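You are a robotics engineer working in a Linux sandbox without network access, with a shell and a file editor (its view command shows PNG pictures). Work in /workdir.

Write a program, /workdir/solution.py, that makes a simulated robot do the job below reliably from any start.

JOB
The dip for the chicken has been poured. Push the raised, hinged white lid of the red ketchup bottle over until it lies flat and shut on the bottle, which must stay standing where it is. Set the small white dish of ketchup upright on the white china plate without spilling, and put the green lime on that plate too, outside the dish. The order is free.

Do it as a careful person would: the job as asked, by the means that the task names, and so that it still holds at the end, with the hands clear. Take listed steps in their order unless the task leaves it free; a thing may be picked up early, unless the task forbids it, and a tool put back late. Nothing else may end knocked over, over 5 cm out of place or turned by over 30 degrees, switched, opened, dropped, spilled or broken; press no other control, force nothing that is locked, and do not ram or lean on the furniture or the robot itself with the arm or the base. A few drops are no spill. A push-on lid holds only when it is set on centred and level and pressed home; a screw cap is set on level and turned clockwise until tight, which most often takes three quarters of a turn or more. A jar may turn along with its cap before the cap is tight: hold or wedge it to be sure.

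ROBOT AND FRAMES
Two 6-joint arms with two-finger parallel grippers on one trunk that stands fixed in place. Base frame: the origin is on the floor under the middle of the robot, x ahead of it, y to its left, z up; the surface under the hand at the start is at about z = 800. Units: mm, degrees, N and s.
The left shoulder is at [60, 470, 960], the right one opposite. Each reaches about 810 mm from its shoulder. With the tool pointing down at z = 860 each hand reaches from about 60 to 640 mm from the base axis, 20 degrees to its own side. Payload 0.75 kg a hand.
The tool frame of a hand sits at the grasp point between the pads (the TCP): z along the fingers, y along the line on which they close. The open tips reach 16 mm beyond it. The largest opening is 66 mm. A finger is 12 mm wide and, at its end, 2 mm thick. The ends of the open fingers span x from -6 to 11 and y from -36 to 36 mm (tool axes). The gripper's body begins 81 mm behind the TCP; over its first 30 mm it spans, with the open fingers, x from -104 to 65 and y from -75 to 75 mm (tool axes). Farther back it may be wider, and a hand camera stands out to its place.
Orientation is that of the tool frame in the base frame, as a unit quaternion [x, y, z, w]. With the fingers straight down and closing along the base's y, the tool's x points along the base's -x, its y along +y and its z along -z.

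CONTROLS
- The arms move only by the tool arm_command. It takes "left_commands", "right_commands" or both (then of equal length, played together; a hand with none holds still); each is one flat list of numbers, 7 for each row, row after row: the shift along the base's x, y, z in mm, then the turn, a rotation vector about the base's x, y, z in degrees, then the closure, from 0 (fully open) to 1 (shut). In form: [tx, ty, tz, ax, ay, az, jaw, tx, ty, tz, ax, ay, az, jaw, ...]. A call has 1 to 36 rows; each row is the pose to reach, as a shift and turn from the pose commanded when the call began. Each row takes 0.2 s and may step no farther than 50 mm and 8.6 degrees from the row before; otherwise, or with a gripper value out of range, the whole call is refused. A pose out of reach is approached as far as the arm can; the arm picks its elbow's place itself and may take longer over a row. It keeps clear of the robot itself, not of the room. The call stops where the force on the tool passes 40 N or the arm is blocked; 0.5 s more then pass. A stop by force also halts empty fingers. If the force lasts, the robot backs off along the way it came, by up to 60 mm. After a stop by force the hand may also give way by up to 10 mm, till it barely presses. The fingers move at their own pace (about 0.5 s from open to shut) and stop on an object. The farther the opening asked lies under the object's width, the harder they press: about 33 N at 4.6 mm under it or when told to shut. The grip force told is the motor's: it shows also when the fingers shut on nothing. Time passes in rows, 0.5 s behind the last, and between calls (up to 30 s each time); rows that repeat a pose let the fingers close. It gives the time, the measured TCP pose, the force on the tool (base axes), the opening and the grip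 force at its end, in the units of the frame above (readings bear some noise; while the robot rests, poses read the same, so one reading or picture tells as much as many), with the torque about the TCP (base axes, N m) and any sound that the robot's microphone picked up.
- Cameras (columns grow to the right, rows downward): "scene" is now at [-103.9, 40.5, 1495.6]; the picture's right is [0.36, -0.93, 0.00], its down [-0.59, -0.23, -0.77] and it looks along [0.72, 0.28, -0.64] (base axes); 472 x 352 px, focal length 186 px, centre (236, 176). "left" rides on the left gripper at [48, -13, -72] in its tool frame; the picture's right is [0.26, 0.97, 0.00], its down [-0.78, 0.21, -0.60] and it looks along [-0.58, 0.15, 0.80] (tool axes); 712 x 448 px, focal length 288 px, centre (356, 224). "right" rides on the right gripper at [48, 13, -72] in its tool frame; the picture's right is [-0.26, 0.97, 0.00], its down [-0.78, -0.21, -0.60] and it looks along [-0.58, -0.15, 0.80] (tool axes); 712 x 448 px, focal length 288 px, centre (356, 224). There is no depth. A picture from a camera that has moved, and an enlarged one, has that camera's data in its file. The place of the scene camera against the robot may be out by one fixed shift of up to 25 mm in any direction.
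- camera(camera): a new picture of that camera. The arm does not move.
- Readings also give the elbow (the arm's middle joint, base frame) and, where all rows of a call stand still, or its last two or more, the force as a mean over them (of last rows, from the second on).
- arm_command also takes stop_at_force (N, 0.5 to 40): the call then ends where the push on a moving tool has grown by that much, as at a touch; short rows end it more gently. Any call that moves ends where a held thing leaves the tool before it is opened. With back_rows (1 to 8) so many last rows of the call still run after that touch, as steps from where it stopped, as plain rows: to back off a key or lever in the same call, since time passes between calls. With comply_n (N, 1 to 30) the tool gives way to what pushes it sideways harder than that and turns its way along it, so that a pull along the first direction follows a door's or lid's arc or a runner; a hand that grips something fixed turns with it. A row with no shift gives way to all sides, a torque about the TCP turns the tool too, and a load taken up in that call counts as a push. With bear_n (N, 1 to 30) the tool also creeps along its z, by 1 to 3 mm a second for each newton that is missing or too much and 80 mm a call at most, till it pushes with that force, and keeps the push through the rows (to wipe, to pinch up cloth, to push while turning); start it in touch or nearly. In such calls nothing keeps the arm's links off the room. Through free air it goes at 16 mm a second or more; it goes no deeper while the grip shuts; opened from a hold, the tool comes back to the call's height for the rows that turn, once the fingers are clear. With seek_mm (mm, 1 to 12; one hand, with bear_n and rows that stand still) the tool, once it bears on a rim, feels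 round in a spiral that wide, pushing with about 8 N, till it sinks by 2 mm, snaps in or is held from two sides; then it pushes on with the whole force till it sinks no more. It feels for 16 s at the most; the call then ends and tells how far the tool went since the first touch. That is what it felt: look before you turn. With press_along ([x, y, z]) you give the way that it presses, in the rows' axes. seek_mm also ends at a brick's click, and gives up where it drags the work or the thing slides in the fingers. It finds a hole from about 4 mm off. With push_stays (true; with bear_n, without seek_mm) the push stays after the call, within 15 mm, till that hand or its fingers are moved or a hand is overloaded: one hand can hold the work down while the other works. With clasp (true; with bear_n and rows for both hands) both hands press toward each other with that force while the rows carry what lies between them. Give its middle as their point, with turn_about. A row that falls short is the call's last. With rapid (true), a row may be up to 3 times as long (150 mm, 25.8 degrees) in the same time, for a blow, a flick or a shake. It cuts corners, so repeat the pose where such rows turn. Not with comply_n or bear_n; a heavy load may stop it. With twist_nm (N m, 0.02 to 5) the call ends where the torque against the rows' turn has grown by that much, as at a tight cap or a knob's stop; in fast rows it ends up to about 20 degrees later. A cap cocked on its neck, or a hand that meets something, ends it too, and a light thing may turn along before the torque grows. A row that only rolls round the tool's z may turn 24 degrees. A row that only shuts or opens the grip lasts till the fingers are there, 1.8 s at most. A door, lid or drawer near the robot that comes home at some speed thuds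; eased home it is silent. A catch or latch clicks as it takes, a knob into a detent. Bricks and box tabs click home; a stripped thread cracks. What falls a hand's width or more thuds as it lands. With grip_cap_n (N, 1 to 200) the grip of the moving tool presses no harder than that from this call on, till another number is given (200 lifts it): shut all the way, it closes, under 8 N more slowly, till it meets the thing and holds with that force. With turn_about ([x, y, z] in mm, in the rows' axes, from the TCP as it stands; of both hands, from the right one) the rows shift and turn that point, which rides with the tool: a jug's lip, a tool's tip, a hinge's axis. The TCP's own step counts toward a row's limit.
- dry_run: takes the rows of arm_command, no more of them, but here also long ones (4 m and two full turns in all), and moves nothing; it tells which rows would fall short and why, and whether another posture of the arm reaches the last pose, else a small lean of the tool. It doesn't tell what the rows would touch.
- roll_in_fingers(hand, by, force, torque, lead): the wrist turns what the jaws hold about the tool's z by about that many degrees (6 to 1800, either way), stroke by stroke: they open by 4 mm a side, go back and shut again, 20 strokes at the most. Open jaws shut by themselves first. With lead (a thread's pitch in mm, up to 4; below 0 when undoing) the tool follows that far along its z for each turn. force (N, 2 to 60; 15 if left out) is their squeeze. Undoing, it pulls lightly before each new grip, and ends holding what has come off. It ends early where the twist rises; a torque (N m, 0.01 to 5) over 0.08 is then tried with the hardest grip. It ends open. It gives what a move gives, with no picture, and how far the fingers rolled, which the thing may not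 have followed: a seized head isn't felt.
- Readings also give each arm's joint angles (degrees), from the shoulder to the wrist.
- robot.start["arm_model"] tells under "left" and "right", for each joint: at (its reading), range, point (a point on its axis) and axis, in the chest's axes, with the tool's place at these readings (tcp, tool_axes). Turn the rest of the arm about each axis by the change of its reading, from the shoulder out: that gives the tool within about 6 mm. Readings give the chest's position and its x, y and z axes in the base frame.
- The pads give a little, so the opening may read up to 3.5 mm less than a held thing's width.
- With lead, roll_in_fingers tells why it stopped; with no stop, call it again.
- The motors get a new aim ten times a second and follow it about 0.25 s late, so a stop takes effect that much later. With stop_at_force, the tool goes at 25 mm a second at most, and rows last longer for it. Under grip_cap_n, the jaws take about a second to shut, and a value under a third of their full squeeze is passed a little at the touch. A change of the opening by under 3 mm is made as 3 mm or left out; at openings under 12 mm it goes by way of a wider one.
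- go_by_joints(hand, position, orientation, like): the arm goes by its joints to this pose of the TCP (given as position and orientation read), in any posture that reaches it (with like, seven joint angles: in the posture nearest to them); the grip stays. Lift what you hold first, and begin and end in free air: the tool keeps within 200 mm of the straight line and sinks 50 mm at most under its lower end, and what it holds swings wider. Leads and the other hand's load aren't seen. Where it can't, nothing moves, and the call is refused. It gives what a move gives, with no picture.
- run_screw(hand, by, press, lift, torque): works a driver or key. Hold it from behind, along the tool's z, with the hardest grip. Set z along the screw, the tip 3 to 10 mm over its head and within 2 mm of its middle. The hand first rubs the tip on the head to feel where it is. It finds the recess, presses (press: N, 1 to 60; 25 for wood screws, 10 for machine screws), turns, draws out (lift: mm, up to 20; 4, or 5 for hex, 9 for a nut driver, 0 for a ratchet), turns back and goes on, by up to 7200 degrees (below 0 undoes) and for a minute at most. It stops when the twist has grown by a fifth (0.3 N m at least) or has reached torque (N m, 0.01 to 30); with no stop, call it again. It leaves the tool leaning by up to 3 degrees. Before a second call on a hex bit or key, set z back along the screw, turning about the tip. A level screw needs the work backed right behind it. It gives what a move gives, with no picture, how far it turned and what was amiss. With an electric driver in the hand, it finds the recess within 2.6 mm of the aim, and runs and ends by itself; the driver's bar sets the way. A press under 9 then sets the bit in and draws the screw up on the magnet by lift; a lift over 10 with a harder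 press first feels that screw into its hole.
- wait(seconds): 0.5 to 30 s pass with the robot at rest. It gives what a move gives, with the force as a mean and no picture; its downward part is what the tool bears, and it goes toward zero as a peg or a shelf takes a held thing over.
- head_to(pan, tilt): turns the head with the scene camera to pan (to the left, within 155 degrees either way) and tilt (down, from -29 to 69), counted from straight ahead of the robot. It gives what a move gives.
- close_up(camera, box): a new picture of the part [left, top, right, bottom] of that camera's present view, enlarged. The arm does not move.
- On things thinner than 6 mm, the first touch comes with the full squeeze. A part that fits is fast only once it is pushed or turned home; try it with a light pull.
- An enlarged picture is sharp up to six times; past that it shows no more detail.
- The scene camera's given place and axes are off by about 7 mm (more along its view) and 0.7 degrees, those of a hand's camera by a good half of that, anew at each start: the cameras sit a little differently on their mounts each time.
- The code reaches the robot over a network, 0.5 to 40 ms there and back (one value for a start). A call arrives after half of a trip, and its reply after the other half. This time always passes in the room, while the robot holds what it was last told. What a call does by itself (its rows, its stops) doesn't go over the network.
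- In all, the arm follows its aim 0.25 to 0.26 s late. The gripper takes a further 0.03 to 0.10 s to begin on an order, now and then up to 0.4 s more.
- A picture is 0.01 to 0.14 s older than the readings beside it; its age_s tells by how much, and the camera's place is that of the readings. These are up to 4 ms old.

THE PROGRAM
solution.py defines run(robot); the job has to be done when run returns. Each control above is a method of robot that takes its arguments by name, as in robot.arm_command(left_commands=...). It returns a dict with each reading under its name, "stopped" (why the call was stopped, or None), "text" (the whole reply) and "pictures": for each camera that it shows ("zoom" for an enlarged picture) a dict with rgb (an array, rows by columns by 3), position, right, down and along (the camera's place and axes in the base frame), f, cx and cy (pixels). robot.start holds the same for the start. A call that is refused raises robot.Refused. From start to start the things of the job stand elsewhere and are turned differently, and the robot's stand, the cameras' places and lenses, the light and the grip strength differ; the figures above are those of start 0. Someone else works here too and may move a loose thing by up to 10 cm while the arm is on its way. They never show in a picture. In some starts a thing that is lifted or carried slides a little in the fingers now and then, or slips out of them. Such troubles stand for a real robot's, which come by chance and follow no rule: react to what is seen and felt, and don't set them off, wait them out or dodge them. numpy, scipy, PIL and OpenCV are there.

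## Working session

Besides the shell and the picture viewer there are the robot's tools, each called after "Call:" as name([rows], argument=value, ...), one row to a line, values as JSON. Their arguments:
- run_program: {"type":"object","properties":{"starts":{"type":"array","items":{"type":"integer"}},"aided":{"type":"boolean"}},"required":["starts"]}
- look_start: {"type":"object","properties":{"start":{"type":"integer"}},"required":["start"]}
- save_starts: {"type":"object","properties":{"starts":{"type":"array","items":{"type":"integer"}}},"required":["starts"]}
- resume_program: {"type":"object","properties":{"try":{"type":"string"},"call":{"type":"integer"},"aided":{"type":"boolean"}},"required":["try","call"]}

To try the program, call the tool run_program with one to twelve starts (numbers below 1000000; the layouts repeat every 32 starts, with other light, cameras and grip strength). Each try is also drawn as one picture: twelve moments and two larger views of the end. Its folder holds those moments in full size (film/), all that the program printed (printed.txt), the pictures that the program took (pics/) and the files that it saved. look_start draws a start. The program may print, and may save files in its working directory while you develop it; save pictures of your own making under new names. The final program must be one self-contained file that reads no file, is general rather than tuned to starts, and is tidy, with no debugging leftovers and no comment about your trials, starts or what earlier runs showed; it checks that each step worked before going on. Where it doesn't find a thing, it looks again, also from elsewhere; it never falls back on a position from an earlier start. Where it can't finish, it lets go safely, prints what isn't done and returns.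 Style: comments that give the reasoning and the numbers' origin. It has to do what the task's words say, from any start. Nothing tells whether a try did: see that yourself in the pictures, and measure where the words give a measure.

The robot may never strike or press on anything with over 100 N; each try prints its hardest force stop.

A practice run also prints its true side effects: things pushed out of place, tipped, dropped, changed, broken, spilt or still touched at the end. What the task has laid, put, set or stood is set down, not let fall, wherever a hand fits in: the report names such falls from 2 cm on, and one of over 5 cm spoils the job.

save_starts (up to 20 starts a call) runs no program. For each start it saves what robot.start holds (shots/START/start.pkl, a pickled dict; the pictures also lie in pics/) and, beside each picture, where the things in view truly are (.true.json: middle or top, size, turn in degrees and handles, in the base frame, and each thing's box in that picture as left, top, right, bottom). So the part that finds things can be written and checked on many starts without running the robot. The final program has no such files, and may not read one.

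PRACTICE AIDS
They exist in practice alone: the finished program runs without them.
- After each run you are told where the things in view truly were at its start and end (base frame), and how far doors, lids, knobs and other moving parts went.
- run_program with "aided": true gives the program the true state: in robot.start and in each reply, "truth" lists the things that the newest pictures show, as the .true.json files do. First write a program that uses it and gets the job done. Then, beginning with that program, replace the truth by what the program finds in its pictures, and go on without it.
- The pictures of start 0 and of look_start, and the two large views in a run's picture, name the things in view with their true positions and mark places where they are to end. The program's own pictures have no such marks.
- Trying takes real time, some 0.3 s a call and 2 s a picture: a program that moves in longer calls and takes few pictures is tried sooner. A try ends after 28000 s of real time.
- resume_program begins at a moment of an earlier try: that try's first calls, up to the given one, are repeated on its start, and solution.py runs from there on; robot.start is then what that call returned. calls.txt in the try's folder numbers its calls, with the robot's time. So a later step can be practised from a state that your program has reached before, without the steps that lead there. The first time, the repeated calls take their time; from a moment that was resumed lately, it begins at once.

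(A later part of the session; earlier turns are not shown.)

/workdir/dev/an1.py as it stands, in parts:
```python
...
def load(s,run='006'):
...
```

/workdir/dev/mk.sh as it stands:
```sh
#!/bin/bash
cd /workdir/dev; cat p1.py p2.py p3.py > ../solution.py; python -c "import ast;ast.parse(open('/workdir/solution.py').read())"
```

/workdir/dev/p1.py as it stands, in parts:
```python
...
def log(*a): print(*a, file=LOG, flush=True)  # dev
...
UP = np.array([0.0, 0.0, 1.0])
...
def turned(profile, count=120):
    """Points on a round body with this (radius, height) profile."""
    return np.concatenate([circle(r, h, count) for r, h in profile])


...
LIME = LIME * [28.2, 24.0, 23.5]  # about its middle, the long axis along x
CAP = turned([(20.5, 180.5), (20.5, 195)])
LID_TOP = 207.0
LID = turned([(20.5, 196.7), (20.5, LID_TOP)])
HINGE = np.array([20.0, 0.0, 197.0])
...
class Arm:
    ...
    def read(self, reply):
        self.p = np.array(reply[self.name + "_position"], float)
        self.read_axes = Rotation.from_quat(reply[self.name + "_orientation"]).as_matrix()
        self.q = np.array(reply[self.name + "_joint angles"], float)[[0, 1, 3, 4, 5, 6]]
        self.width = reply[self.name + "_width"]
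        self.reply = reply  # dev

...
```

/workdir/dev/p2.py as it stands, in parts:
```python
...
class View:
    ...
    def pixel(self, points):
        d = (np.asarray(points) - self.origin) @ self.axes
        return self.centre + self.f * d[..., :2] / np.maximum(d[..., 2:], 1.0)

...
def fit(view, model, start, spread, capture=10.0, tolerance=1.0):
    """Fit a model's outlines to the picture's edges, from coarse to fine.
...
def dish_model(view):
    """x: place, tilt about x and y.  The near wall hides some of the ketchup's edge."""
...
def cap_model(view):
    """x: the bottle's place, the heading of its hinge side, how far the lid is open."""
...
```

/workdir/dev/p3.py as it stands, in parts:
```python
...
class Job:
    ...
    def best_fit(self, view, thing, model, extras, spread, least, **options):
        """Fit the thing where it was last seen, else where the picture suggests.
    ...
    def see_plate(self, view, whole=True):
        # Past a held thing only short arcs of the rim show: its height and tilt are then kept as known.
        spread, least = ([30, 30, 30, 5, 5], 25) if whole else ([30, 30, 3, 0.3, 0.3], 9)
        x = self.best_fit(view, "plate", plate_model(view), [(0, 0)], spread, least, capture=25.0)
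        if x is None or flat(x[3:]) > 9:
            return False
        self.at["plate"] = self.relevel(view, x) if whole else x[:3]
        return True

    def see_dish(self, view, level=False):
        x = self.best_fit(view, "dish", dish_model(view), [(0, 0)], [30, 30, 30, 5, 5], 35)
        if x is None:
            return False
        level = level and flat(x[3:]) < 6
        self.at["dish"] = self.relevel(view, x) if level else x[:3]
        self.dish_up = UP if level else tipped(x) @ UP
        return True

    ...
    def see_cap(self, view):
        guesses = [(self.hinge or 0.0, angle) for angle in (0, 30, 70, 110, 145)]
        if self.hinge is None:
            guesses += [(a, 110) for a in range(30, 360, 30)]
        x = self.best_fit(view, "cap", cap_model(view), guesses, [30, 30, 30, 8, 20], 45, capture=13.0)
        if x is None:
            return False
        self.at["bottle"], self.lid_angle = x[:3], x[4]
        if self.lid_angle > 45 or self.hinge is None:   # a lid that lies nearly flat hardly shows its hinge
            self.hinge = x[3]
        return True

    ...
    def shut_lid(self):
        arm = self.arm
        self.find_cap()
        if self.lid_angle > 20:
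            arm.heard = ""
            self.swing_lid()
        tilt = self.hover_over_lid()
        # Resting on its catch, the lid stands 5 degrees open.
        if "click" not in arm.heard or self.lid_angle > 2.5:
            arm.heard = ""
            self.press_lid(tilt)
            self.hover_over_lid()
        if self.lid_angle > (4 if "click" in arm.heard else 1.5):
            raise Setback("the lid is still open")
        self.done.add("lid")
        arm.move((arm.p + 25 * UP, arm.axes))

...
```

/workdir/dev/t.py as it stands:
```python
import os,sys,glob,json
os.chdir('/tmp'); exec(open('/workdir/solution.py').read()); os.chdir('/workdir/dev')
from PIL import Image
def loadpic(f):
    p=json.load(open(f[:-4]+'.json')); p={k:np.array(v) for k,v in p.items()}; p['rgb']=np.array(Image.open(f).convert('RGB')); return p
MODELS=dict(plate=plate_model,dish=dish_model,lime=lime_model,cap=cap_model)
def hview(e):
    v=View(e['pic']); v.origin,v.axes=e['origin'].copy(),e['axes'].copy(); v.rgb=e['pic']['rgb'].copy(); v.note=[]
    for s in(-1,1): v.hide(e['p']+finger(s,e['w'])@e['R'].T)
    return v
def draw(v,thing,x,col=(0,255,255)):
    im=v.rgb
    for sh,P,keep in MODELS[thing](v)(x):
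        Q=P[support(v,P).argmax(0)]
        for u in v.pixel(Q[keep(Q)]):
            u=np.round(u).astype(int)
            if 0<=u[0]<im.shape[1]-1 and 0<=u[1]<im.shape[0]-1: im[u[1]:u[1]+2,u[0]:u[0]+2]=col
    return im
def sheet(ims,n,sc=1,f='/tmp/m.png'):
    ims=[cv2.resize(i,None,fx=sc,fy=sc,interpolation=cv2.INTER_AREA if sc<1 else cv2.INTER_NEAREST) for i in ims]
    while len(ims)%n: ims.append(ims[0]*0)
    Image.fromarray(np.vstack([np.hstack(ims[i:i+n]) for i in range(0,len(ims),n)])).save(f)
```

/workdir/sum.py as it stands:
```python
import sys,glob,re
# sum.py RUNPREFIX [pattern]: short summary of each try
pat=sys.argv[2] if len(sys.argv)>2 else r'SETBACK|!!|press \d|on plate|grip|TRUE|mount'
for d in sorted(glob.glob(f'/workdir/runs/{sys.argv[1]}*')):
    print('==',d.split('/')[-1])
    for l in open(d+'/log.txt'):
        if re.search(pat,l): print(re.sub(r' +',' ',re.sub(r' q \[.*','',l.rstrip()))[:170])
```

Call:
run_program(starts=[19,24,30,31], aided=true)

```text
start 19: the program ran to its end; ended at 115 s after 75 calls; force stops 0; side effects: none; picture: runs/015_start19/film.png
truly, at the start (base frame, mm): tomato ketchup bottle flip lid middle [481.0, -121.0, 1014.0], turned to 110.0 degrees (shut 0.0, open 150.0); dip dish middle [392.0, 326.0, 815.0], turned -142.0 degrees; serving plate middle [441.0, 45.0, 812.0], turned 93.0 degrees; lime middle [413.0, 214.0, 823.0], turned 137.0 degrees; tomato ketchup bottle middle [450.0, -121.0, 898.0], turned -90.0 degrees; fried drumstick middle [665.0, -612.0, 936.0], turned -90.0 degrees; middle burner knob middle [617.0, -680.0, 858.0], turned to -0.0 degrees (shut 0.0, open 170.0)
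truly, at the end (base frame, mm): tomato ketchup bottle flip lid middle [450.0, -121.0, 1000.0], turned to -0.0 degrees (shut 0.0, open 150.0); dip dish middle [471.0, 41.0, 822.0], turned 129.0 degrees; serving plate middle [441.0, 45.0, 812.0], turned 93.0 degrees; lime middle [400.0, 48.0, 835.0], turned -177.0 degrees; garlic bulb middle [590.0, 374.0, 826.0], turned -90.0 degrees; onion middle [640.0, 449.0, 839.0], turned -90.0 degrees; fried drumstick middle [665.0, -612.0, 936.0], turned -90.0 degrees; middle burner knob middle [617.0, -680.0, 858.0], turned to -0.0 degrees (shut 0.0, open 170.0)
truly, parts that move: tomato ketchup bottle flip lid turns from 0 (shut) to 150 (open) degrees: 110 at the start, -0 to 110 on the way, -0 at the end; middle burner knob turns from 0 (shut) to 170 (open) degrees: -0 at the start, -0 to -0 on the way, -0 at the end; top left unit drawer slides from 0 (shut) to 595 (open) mm: 0 at the start, 0 to 0 on the way, 0 at the end; left burner knob turns from 0 (shut) to 170 (open) degrees: -0 at the start, -0 to -0 on the way, -0 at the end; second left unit drawer slides from 0 (shut) to 595 (open) mm: 0 at the start, 0 to 0 on the way, 0 at the end

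start 24: the program ran to its end; ended at 101 s after 72 calls; force stops 0; side effects: none; picture: runs/015_start24/film.png
truly, at the start (base frame, mm): tomato ketchup bottle flip lid middle [381.0, 44.0, 1014.0], turned to 110.0 degrees (shut 0.0, open 150.0); dip dish middle [399.0, 426.0, 815.0], turned 175.0 degrees; serving plate middle [300.0, 230.0, 812.0], turned -34.0 degrees; lime middle [242.0, 463.0, 823.0], turned 111.0 degrees; fried drumstick middle [565.0, -512.0, 936.0], turned -90.0 degrees; fried thigh middle [594.0, -445.0, 943.0], turned -90.0 degrees; skimmer middle [574.0, -255.0, 1054.0], turned 136.0 degrees; mesh colander middle [609.0, -502.0, 945.0], turned -90.0 degrees; middle burner knob middle [517.0, -580.0, 858.0], turned to -0.0 degrees (shut 0.0, open 170.0); left burner knob middle [525.0, -350.0, 858.0], turned to -0.0 degrees (shut 0.0, open 170.0); fried thigh middle [615.0, -561.0, 938.0], turned -90.0 degrees; fried drumstick middle [631.0, -503.0, 938.0], turned -90.0 degrees; long fried chicken piece middle [665.0, -336.0, 1072.0], turned -90.0 degrees; garlic bulb middle [490.0, 539.0, 826.0], turned -90.0 degrees; small fried chicken piece middle [642.0, -427.0, 944.0], turned -89.0 degrees; small fried chicken piece middle [665.0, -473.0, 935.0], turned -90.0 degrees
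truly, at the end (base frame, mm): tomato ketchup bottle flip lid middle [350.0, 44.0, 1000.0], turned to -0.0 degrees (shut 0.0, open 150.0); dip dish middle [328.0, 234.0, 821.0], turned 143.0 degrees; serving plate middle [300.0, 230.0, 812.0], turned -34.0 degrees; lime middle [261.0, 224.0, 831.0], turned -163.0 degrees; fried drumstick middle [565.0, -512.0, 936.0], turned -90.0 degrees; garlic bulb middle [490.0, 539.0, 826.0], turned -90.0 degrees; fried thigh middle [594.0, -445.0, 943.0], turned -90.0 degrees; skimmer middle [574.0, -255.0, 1054.0], turned 136.0 degrees; mesh colander middle [609.0, -502.0, 945.0], turned -90.0 degrees; middle burner knob middle [517.0, -580.0, 858.0], turned to -0.0 degrees (shut 0.0, open 170.0); fried thigh middle [615.0, -561.0, 938.0], turned -90.0 degrees; left burner knob middle [525.0, -350.0, 858.0], turned to -0.0 degrees (shut 0.0, open 170.0); long fried chicken piece middle [665.0, -336.0, 1072.0], turned -90.0 degrees; fried drumstick middle [631.0, -503.0, 938.0], turned -90.0 degrees; small fried chicken piece middle [642.0, -427.0, 944.0], turned -89.0 degrees; tomato ketchup bottle middle [350.0, 44.0, 898.0], turned -90.0 degrees
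truly, parts that move: tomato ketchup bottle flip lid turns from 0 (shut) to 150 (open) degrees: 110 at the start, -0 to 110 on the way, -0 at the end; middle burner knob turns from 0 (shut) to 170 (open) degrees: -0 at the start, -0 to -0 on the way, -0 at the end; left burner knob turns from 0 (shut) to 170 (open) degrees: -0 at the start, -0 to -0 on the way, -0 at the end

start 30: the program ran to its end; ended at 114 s after 79 calls; force stops 0; side effects: none; picture: runs/015_start30/film.png
truly, at the start (base frame, mm): tomato ketchup bottle flip lid middle [381.0, -95.0, 1014.0], turned to 110.0 degrees (shut 0.0, open 150.0); dip dish middle [245.0, 256.0, 815.0], turned 95.0 degrees; serving plate middle [380.0, 85.0, 812.0], turned -90.0 degrees; lime middle [224.0, 144.0, 823.0], turned -114.0 degrees; skimmer middle [574.0, -355.0, 1054.0], turned 136.0 degrees; tomato ketchup bottle middle [350.0, -95.0, 898.0], turned -90.0 degrees; fried thigh middle [594.0, -545.0, 943.0], turned -90.0 degrees; fried drumstick middle [565.0, -612.0, 936.0], turned -90.0 degrees; left burner knob middle [525.0, -450.0, 858.0], turned to -0.0 degrees (shut 0.0, open 170.0); long fried chicken piece middle [665.0, -436.0, 1072.0], turned -90.0 degrees; mesh colander middle [609.0, -602.0, 945.0], turned -90.0 degrees; small fried chicken piece middle [642.0, -527.0, 944.0], turned -89.0 degrees; fried drumstick middle [631.0, -603.0, 938.0], turned -90.0 degrees; middle burner knob middle [517.0, -680.0, 858.0], turned to -0.0 degrees (shut 0.0, open 170.0); pressure cooker middle [664.0, -297.0, 993.0], turned -83.0 degrees; fried thigh middle [615.0, -661.0, 938.0], turned -90.0 degrees
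truly, at the end (base frame, mm): tomato ketchup bottle flip lid middle [350.0, -95.0, 1000.0], turned to -0.0 degrees (shut 0.0, open 150.0); dip dish middle [409.0, 78.0, 822.0], turned 67.0 degrees; serving plate middle [380.0, 85.0, 812.0], turned -90.0 degrees; lime middle [339.0, 93.0, 834.0], turned -10.0 degrees; skimmer middle [574.0, -355.0, 1054.0], turned 136.0 degrees; garlic bulb middle [490.0, 400.0, 826.0], turned -90.0 degrees; onion middle [540.0, 475.0, 839.0], turned -90.0 degrees; fried thigh middle [594.0, -545.0, 943.0], turned -90.0 degrees; fried drumstick middle [565.0, -612.0, 936.0], turned -90.0 degrees; long fried chicken piece middle [665.0, -436.0, 1072.0], turned -90.0 degrees; left burner knob middle [525.0, -450.0, 858.0], turned to -0.0 degrees (shut 0.0, open 170.0); mesh colander middle [609.0, -602.0, 945.0], turned -90.0 degrees; small fried chicken piece middle [642.0, -527.0, 944.0], turned -89.0 degrees; fried drumstick middle [631.0, -603.0, 938.0], turned -90.0 degrees; middle burner knob middle [517.0, -680.0, 858.0], turned to -0.0 degrees (shut 0.0, open 170.0); pressure cooker middle [664.0, -297.0, 993.0], turned -83.0 degrees
truly, parts that move: tomato ketchup bottle flip lid turns from 0 (shut) to 150 (open) degrees: 110 at the start, -0 to 110 on the way, -0 at the end; left burner knob turns from 0 (shut) to 170 (open) degrees: -0 at the start, -0 to -0 on the way, -0 at the end; middle burner knob turns from 0 (shut) to 170 (open) degrees: -0 at the start, -0 to -0 on the way, -0 at the end
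serve: the plate is not where it was

start 31: the program ran to its end; ended at 108 s after 73 calls; force stops 0; side effects: none; picture: runs/015_start31/film.png
truly, at the start (base frame, mm): tomato ketchup bottle flip lid middle [480.0, -93.0, 1014.0], turned to 110.0 degrees (shut 0.0, open 150.0); dip dish middle [488.0, 393.0, 815.0], turned 125.0 degrees; serving plate middle [480.0, 87.0, 812.0], turned -90.0 degrees; lime middle [333.0, 128.0, 823.0], turned 126.0 degrees; tomato ketchup bottle middle [450.0, -93.0, 898.0], turned -90.0 degrees; fried drumstick middle [665.0, -612.0, 936.0], turned -90.0 degrees; middle burner knob middle [616.0, -680.0, 858.0], turned to -0.0 degrees (shut 0.0, open 170.0)
truly, at the end (base frame, mm): tomato ketchup bottle flip lid middle [450.0, -93.0, 1000.0], turned to -0.0 degrees (shut 0.0, open 150.0); dip dish middle [510.0, 82.0, 822.0], turned 108.0 degrees; serving plate middle [480.0, 87.0, 812.0], turned -90.0 degrees; lime middle [442.0, 90.0, 831.0], turned -174.0 degrees; garlic bulb middle [590.0, 402.0, 826.0], turned -90.0 degrees; fried drumstick middle [665.0, -612.0, 936.0], turned -90.0 degrees; middle burner knob middle [616.0, -680.0, 858.0], turned to -0.0 degrees (shut 0.0, open 170.0); onion middle [640.0, 477.0, 839.0], turned -90.0 degrees
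truly, parts that move: tomato ketchup bottle flip lid turns from 0 (shut) to 150 (open) degrees: 110 at the start, -0 to 110 on the way, -0 at the end; middle burner knob turns from 0 (shut) to 170 (open) degrees: -0 at the start, -0 to -0 on the way, -0 at the end; top left unit drawer slides from 0 (shut) to 595 (open) mm: 0 at the start, 0 to 0 on the way, 0 at the end; left burner knob turns from 0 (shut) to 170 (open) degrees: -0 at the start, -0 to -0 on the way, -0 at the end; second left unit drawer slides from 0 (shut) to 595 (open) mm: 0 at the start, 0 to 0 on the way, 0 at the end
```

```bash
cd /workdir; python sum.py 015 'SETBACK|!!|press \d|on plate|TRUE.*(lid|bottle)|mount|see cap'
```

```text
== 015_start19
 TRUE plate [441, 45, 812] y93 t0 | bottle [450, -121, 898] y-90 t0 | ip lid [481, -121, 1014] ang 110.0 | lime [413, 214, 823] y137 t0 | p dish [392, 326, 815] y-142 t0
mount [ 2.1 -0.6 -0.9] [ 0. 0.1 0.1 0. -0.1 -0.1 -0. -0. -0. 0.1]
see cap #4 [ 453.7 -124.6 802.1 -1.9 106.5] 125 144
see cap #5 [ 453.8 -123.5 801.8 -2.2 108.7] 127 144
 TRUE ip lid [450, -121, 1002] ang 5.0
 TRUE ip lid [450, -121, 1002] ang 5.2
see cap #8 [ 456.7 -123.6 799.3 0.4 2.4] 62 84
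press 2 [ 444.6 -115.9 1023.9] [ 12.9 -19.3 17.4]
 TRUE ip lid [450, -121, 1002] ang 3.7
press 4 [ 444.7 -114. 1023.8] [ 5.6 -9.4 14.7]
 TRUE ip lid [450, -121, 1002] ang 3.4
 !! ['heard: click'] None
press 6 [ 443.8 -112.3 1022.5] [ 13. -17.8 22.8] heard: click
 TRUE ip lid [450, -121, 1000] ang -0.0
see cap #9 [ 457.5 -124.3 799.6 -8.3 -1.4] 56 80
 TRUE bottle [450, -121, 898] y-90 t0 | p dish [471, 42, 822] y129 t2
dish on plate [29.8 -3.5 5. ] [-0.6 0.2 57.3]
 TRUE ip lid [450, -121, 1000] ang -0.0 | lime [400, 48, 835] y-177 t17
dish on plate [30.9 -4. 5.2] [-1. 0.6 57.3]
lime on plate [-42.5 4.2 12.2] 73.88867288741045
== 015_start24
 TRUE plate [300, 230, 812] y-34 t0 | bottle [350, 44, 898] y-90 t0 | ip lid [381, 44, 1014] ang 110.0 | lime [242, 463, 823] y111 t0 | p dish [399, 426, 815] y175 t0
mount [ 1.6 0.1 -1.9] [ 0. 0. 0. 0. -0.1 -0. -0. -0. -0. 0.1]
see cap #4 [350.7 41.8 797.5 3.4 110.9] 124 137
see cap #5 [349.7 40.9 797.7 3.5 111. ] 116 137
 TRUE ip lid [350, 44, 1003] ang 7.5
see cap #8 [353.6 39.1 796.3 7.4 8.1] 52 81
 !! ['heard: click'] None
press 2 [ 340.6 42.4 1022.7] [ 1.5 -4.5 15.7] heard: click
 TRUE bottle [351, 44, 898] y-90 t0 | ip lid [351, 44, 1001] ang -0.0
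 TRUE ip lid [350, 44, 1000] ang -0.0
see cap #9 [353.8 38.5 795.9 3.8 1.5] 54 76
 TRUE bottle [350, 44, 898] y-90 t0 | p dish [327, 234, 821] y142 t1
dish on plate [26.5 6.5 5.1] [-0.3 -1.2 57.3]
 TRUE ip lid [350, 44, 1000] ang -0.0 | lime [258, 224, 856] y-163 t1
dish on plate [27.6 6.3 5. ] [-0. -0.9 57.3]
lime on plate [-39.9 -11.6 2.1] 69.92394183944832
== 015_start30
 TRUE plate [380, 85, 812] y-90 t0 | bottle [350, -95, 898] y-90 t0 | ip lid [381, -95, 1014] ang 110.0 | lime [224, 144, 823] y-114 t0 | p dish [245, 256, 815] y95 t0
mount [-11. 1.6 1.5] [-0.1 -0. 0.1 0.1 -0.1 0.1 0.1 0. -0.1 -0. ]
see cap #4 [ 348.8 -104.3 798.1 359. 108.1] 115 134
see cap #5 [ 349.9 -103.1 799. 359.5 108.1] 120 139
 TRUE ip lid [350, -95, 1002] ang 5.0
see cap #8 [ 351.6 -103.1 797. 363.8 4.2] 48 58
 !! ['heard: click'] None
 TRUE ip lid [350, -95, 1000] ang -0.0
see cap #9 [ 352.1 -102.9 797.9 358.3 -1.4] 48 63
SETBACK serve the plate is not where it was
 TRUE bottle [350, -95, 898] y-90 t0 | p dish [408, 79, 823] y67 t2
 TRUE ip lid [350, -95, 1000] ang -0.0
dish on plate [28.4 -6.4 4.9] [-0.9 0.1 57.3]
 TRUE bottle [350, -95, 898] y-90 t0
dish on plate [29.7 -6.7 5. ] [-1. 0.5 57.3]
lime on plate [-41. 9.8 13.2] 72.6399933137361
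== 015_start31
 TRUE plate [480, 87, 812] y-90 t0 | bottle [450, -93, 898] y-90 t0 | ip lid [480, -93, 1014] ang 110.0 | lime [333, 128, 823] y126 t0 | p dish [488, 393, 815] y125 t0
mount [ 2.6 -0.4 -2.3] [-0.1 -0.1 -0. 0.1 0. 0.1 0.1 0. -0.1 -0.1]
see cap #4 [454.1 -95.7 798.7 361. 108. ] 118 144
see cap #5 [453.9 -95.5 798.7 359.9 109.1] 125 144
 TRUE ip lid [450, -93, 1002] ang 4.8
 TRUE ip lid [450, -93, 1002] ang 4.9
see cap #8 [456.2 -98. 795.6 364.7 4.1] 59 84
 !! ['heard: click'] None
press 2 [ 441.6 -91.9 1019.8] [-5. 6.2 6.9] heard: click
 TRUE ip lid [450, -93, 1000] ang -0.0
see cap #9 [456.2 -97.4 796.3 355.1 -0.9] 51 79
 TRUE bottle [450, -93, 898] y-90 t0
dish on plate [28.9 -3.4 5.3] [-0.5 -0.1 57.3]
 TRUE ip lid [450, -93, 1000] ang -0.0 | lime [439, 91, 853] y-176 t2
dish on plate [30.1 -3.8 4.9] [ 0.1 0.2 57.3]
lime on plate [-39.3 2.5 1.7] 69.6816060496337
```

View /workdir/runs/015_start19/film.png

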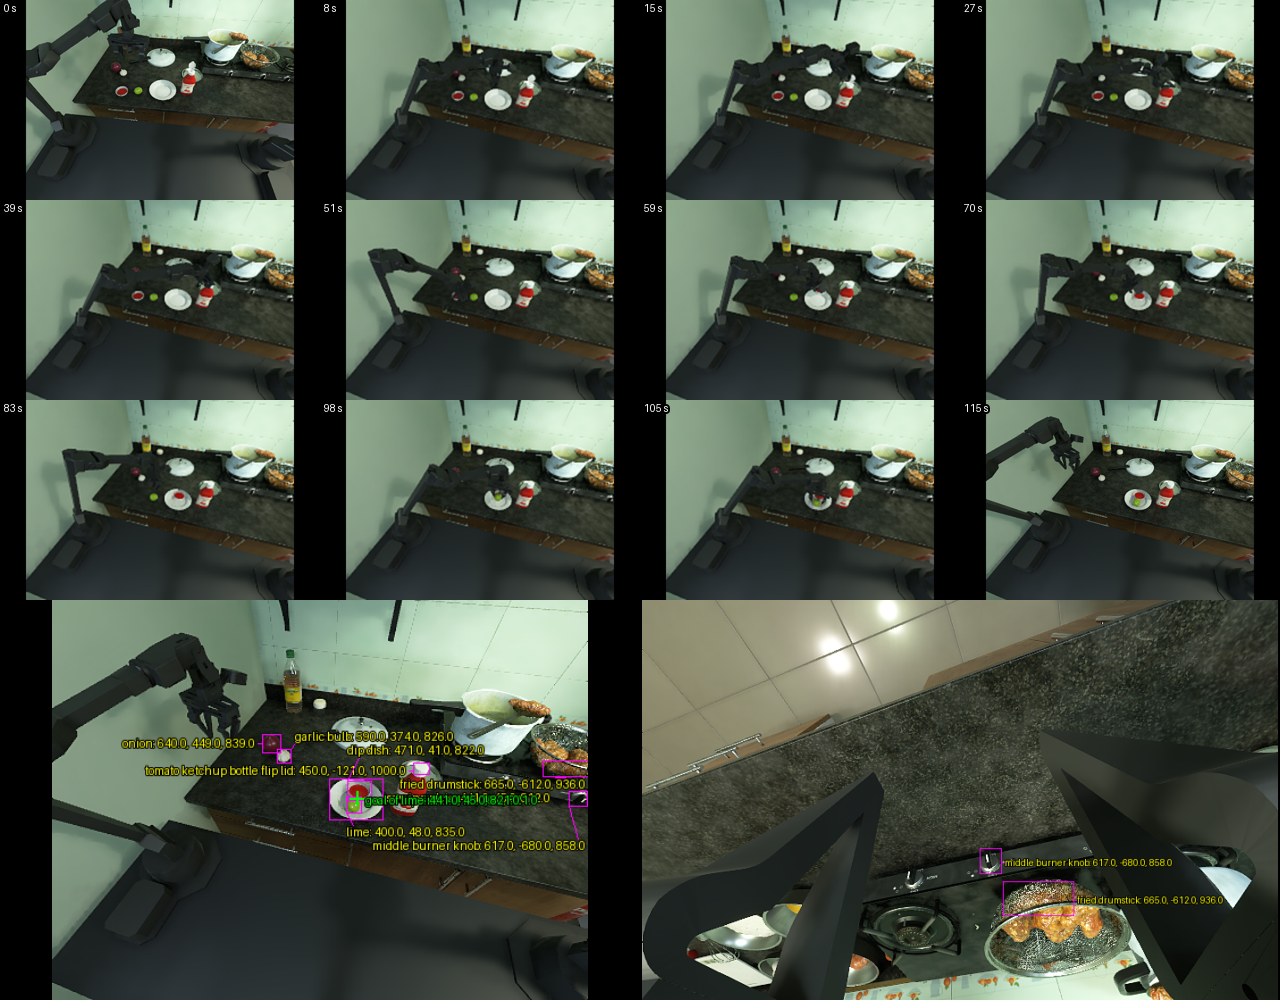

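```bash
cd /workdir; grep -n -B14 -A12 SETBACK runs/015_start30/log.txt | sed 's/ q \[.*//' | cut -c1-140
```

```text
56-choose carry the dish 8 0.85
57-  t=50.6 to [204.8 242.2 902.9] err [ 0.4 -0.1 -2. ] [ 0.6  0.1 -0.3] F [ -0.7   0.7 -11.3] w 3.4
58-  t=54.9 to [369.7  84.6 902.9] err [ 0.3 -0.1 -2.3] [ 0.  -0.1  0. ] F [-11.2  15.6  -2.8] w 3.4
59-      TRUE p dish [411, 80, 878] y66 t3
60-see dish #14 [408.1  74.4 863.9   0.    0.5] 60 79 
61-dish in hand [ 0.3 29.7 44.9] up [ 0.5 -0.  57.3]
62-see plate #14 [378.6  78.2 801.8   0.    0. ] 9 11 
63-  t=57.7 to [366.   84.5 862.3] err [-0.2 -0.3  1.5] [-0.2 -0.1  0.2] F [ 2.6 -3.4  5.5] w 3.4
64-      TRUE p dish [408, 80, 842] y66 t2
65-see dish #15 [404.1  74.4 827.2   2.   -1.5] 45 79 
66-dish in hand [ 0.5 29.5 45.1] up [-1.5 -2.  57.2]
67-see plate #15 [378.2  78.1 802.    0.   -0. ] 8 9 
68-see plate #15 [339.6 162.2 801.8   0.   -0. ] 0 9 searched
69-survey plate [371.  89. 800.] 0.66
70:SETBACK serve the plate is not where it was
71-      TRUE p dish [407, 80, 841] y66 t2
72-see dish #16 [404.1  74.6 826.6   2.1  -1.5] 45 79 
73-dish in hand [ 0.7 29.2 45.7] up [-1.5 -2.1 57.2]
74-carry height 36.0
75-choose carry the dish 10 0.2
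76-  t=60.1 to [366.8  85.6 873.8] err [-0.9 -0.2  0.5] [-0.3 -0.  -0.1] F [  9.7 -15.8  -3.7] w 3.4
77-  t=62.0 to [359.6  97.5 873.8] err [ 0.6 -0.8 -0. ] [-0.3  0.1 -0.1] F [ 10.4 -15.7  -4.1] w 3.4
78-      TRUE p dish [401, 91, 851] y66 t5
79-see dish #17 [397.7  85.2 836.6  -0.4   0.7] 43 79 
80-dish in hand [ 0.5 29.7 45.2] up [ 0.7  0.4 57.3]
81-see plate #17 [378.4  78.4 802.3   0.    0. ] 10 12 
82-  t=63.8 to [366.2  85.9 863.1] err [ 0.3  1.2 -1.7] [0.3 0.  0.1] F [-8.6 12.7  1.2] w 3.4
```

```bash
cd /workdir/dev; python - <<'EOF'
from t import *
ims=[]
for s,ks in((19,(8,9)),(24,(8,9)),(30,(8,9)),(31,(8,9))):
    D=pickle.load(open(f'../runs/015_start{s}/log.pkl','rb'))
    for k in ks:
        e=D['pics'][k]; v=hview(e); th,x=e['fits'][0]; draw(v,th,x)
        c=v.pixel(x[:3]+195*UP).astype(int); im=np.pad(v.rgb,((120,120),(120,120),(0,0)))[c[1]+20:c[1]+220,c[0]+20:c[0]+220].copy(); ims.append(im)
for s,ks in((30,(13,14,15,17)),):
    D=pickle.load(open(f'../runs/015_start{s}/log.pkl','rb'))
    for k in ks:
        e=D['pics'][k]; v=hview(e); th,x=e['fits'][0]; draw(v,th,x)
        c=v.pixel(x[:3]+20*UP).astype(int); im=np.pad(v.rgb,((160,160),(160,160),(0,0)))[c[1]+10:c[1]+310,c[0]+10:c[0]+310].copy(); ims.append(cv2.resize(im,(200,200),interpolation=cv2.INTER_AREA))
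sheet(ims,4,1.9)
EOF
```

```text
(no output)
```

View /tmp/m.png

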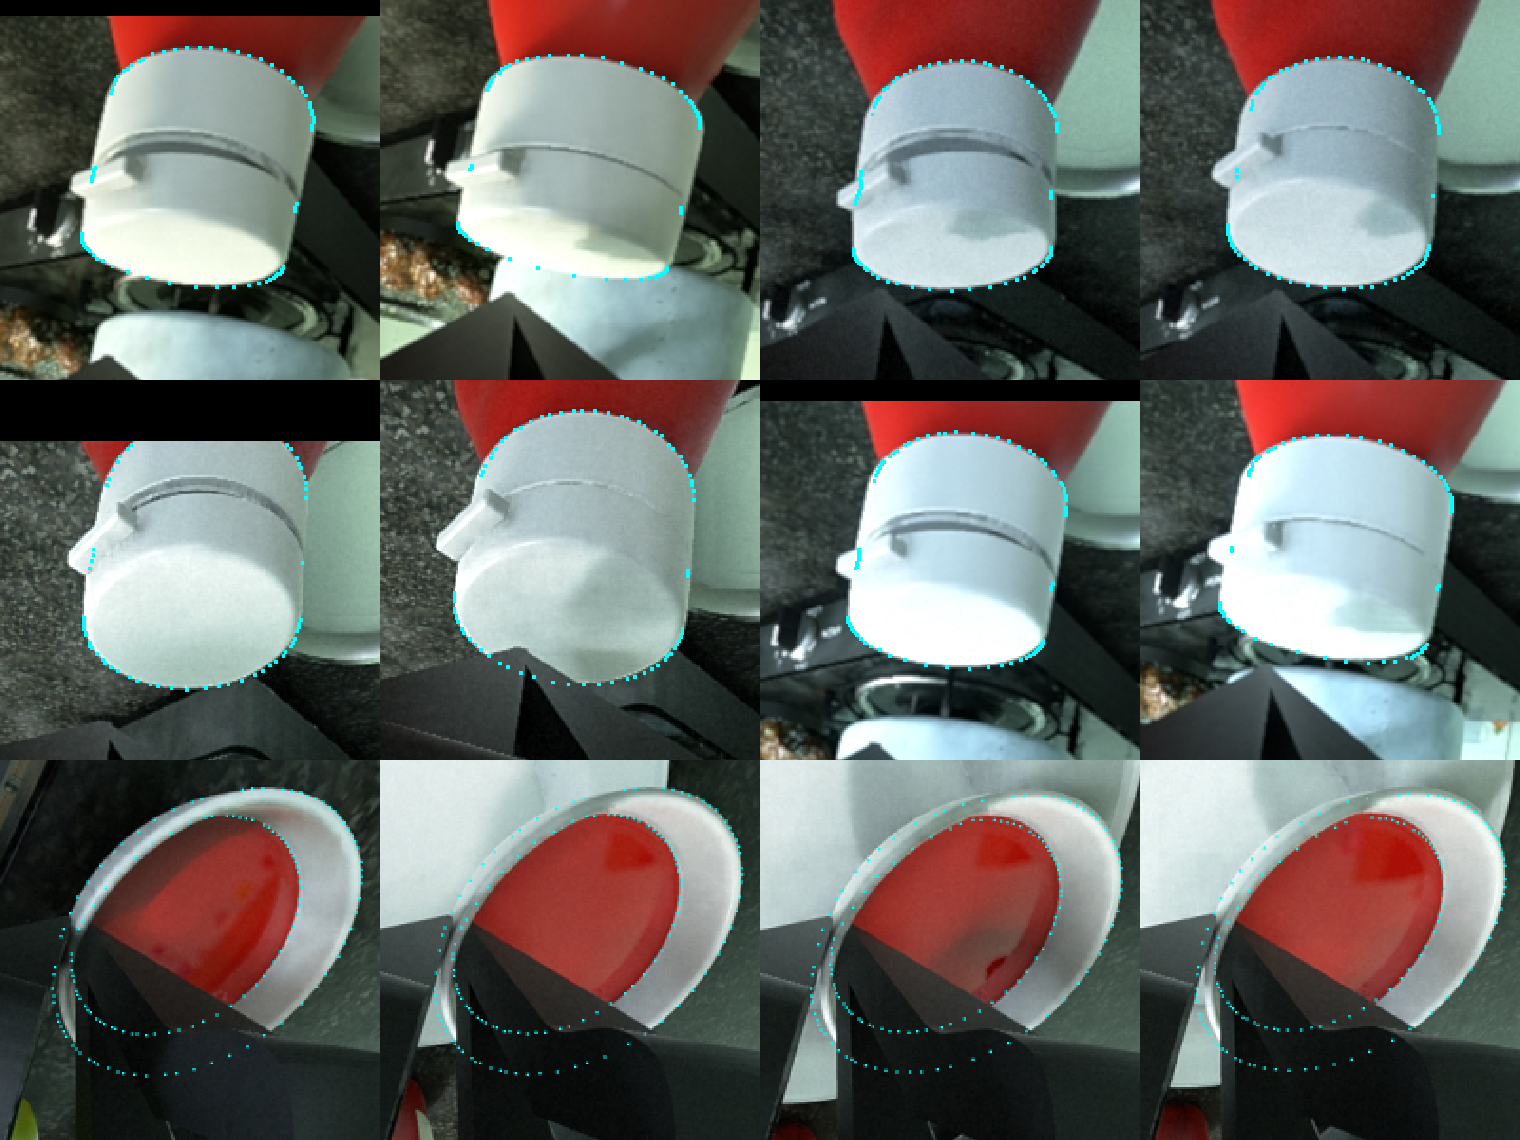

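```bash
cd /workdir/dev; cat > capdim.py <<'EOF'
import t,pickle,glob,numpy as np
from t import *
S=[]
for f in sorted(glob.glob('../runs/015_*/log.pkl')):
    D=pickle.load(open(f,'rb'))
    for k,e in enumerate(D['pics']):
        if e['fits'] and e['fits'][0][0]=='cap':
            tr=[x['now'] for x in e['truth'] if 'flip' in x['name']]
            S.append((hview(e),e['fits'][0][1],tr[0] if tr else None))
def ev(rc,zb,rl,zt,bev,tab,verbose=False):
    t.CAP=turned([(rc,zb),(rc,195.5)]); t.LID=turned([(rl,196.7),(rl,zt-bev),(rl-bev,zt)])
    if tab: t.LID=np.concatenate([t.LID,[[-tab,y,z] for y in(-7,7) for z in(196.7,199.5)]])
    tot=0;errs=[];o=[]
    for v,x0,a in S:
        h=(x0[3]+180)%360-180; 
        x,c,n=fit(v,cap_model(v),np.r_[x0[:3],h if x0[4]>45 else 1.,x0[4]],[30,30,30,8 if x0[4]>45 else 2,20],capture=3)
        tot+=c/n; errs.append(x[4]-a); o.append(f'{a:.0f}:{x[4]:.1f} {c}/{n} z{x[2]:.0f}')
    if verbose: print(o)
    e=np.array(errs); small=np.array([s[2]<20 for s in S])
    return round(tot/len(S),3),e[small].mean().round(1),e[small].std().round(1),e[~small].mean().round(1)
print(ev(20.5,180.5,20.5,207,0,0,True))
for args in[(20.5,180.5,20.5,207,1,0),(20.5,180.5,20.5,207.5,1.2,0),(21,180.5,21,207.5,1.5,0),(21,180.5,21,208,1.5,0),(21,180,21,207.5,1.5,0),(21,181,21,207.5,1.5,0),(21,180.5,20.5,207.5,1.5,0),(21,180.5,21,207,1,0),(21,180.5,21,207.5,1.5,25)]: print(args,ev(*args))
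EOF
python capdim.py
```

```text
['110:106.8 124/143 z802', '110:108.9 128/144 z801', '5:2.7 64/84 z799', '-0:-0.9 58/80 z799', '110:111.4 120/136 z797', '110:111.2 115/136 z797', '8:8.3 53/81 z796', '-0:1.8 54/75 z796', '110:108.5 116/135 z797', '110:108.6 121/137 z798', '5:4.3 48/58 z797', '-0:-1.0 48/62 z798', '110:107.8 118/144 z798', '110:109.9 120/144 z798', '5:4.3 59/83 z796', '-0:-0.3 52/79 z796']
(np.float64(0.794), np.float64(-0.4), np.float64(1.2), np.float64(-0.9))
(20.5, 180.5, 20.5, 207, 1, 0) (np.float64(0.798), np.float64(0.4), np.float64(1.2), np.float64(0.4))
(20.5, 180.5, 20.5, 207.5, 1.2, 0) (np.float64(0.796), np.float64(0.0), np.float64(1.3), np.float64(-0.0))
(21, 180.5, 21, 207.5, 1.5, 0) (np.float64(0.827), np.float64(0.7), np.float64(1.3), np.float64(0.9))
(21, 180.5, 21, 208, 1.5, 0) (np.float64(0.813), np.float64(0.2), np.float64(1.4), np.float64(0.3))
(21, 180, 21, 207.5, 1.5, 0) (np.float64(0.81), np.float64(0.3), np.float64(1.4), np.float64(1.2))
(21, 181, 21, 207.5, 1.5, 0) (np.float64(0.834), np.float64(0.9), np.float64(1.3), np.float64(0.6))
(21, 180.5, 20.5, 207.5, 1.5, 0) (np.float64(0.757), np.float64(-0.6), np.float64(1.2), np.float64(2.4))
(21, 180.5, 21, 207, 1, 0) (np.float64(0.828), np.float64(0.7), np.float64(1.2), np.float64(1.0))
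(21, 180.5, 21, 207.5, 1.5, 25) (np.float64(0.838), np.float64(2.4), np.float64(1.0), np.float64(2.4))
```

```bash
cd /workdir/dev; python - <<'EOF'
p=open('p1.py').read()
p=p.replace("CAP = turned([(20.5, 180.5), (20.5, 195)])","CAP = turned([(21, 180.7), (21, 195.5)])").replace("LID_TOP = 207.0","LID_TOP = 207.7").replace("LID = turned([(20.5, 196.7), (20.5, LID_TOP)])","LID = turned([(21, 196.7), (21, LID_TOP - 1.5), (19.5, LID_TOP)])")
open('p1.py','w').write(p)
p=open('p3.py').read()
p=p.replace('''        if "click" not in arm.heard or self.lid_angle > 2.5:''','''        if "click" not in arm.heard or self.lid_angle > 3:''')
p=p.replace('''(4 if "click" in arm.heard else 1.5)''','''(4.5 if "click" in arm.heard else 2.5)''')
p=p.replace("        # Resting on its catch, the lid stands 5 degrees open.\n","        # Resting on its catch, the lid stands 5 degrees open; the picture tells that to within 2.\n")
p=p.replace("([30, 30, 3, 0.3, 0.3], 9)","([30, 30, 3, 0.3, 0.3], 6)")
p=p.replace("guesses, [30, 30, 30, 8, 20], 45, capture=13.0)","guesses, [30, 30, 30, 8, 20], 36, capture=13.0)")
p=p.replace('''        x = self.best_fit(view, "dish", dish_model(view), [(0, 0)], [30, 30, 30, 5, 5], 35)
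''','''        # The hand keeps it level, and against the plate its outline says little about its tilt.
        tilt = 1.5 if self.held else 5
        x = self.best_fit(view, "dish", dish_model(view), [(0, 0)], [30, 30, 30, tilt, tilt], 30)
''')
open('p3.py','w').write(p)
EOF
./mk.sh
```

```text
(no output)
```

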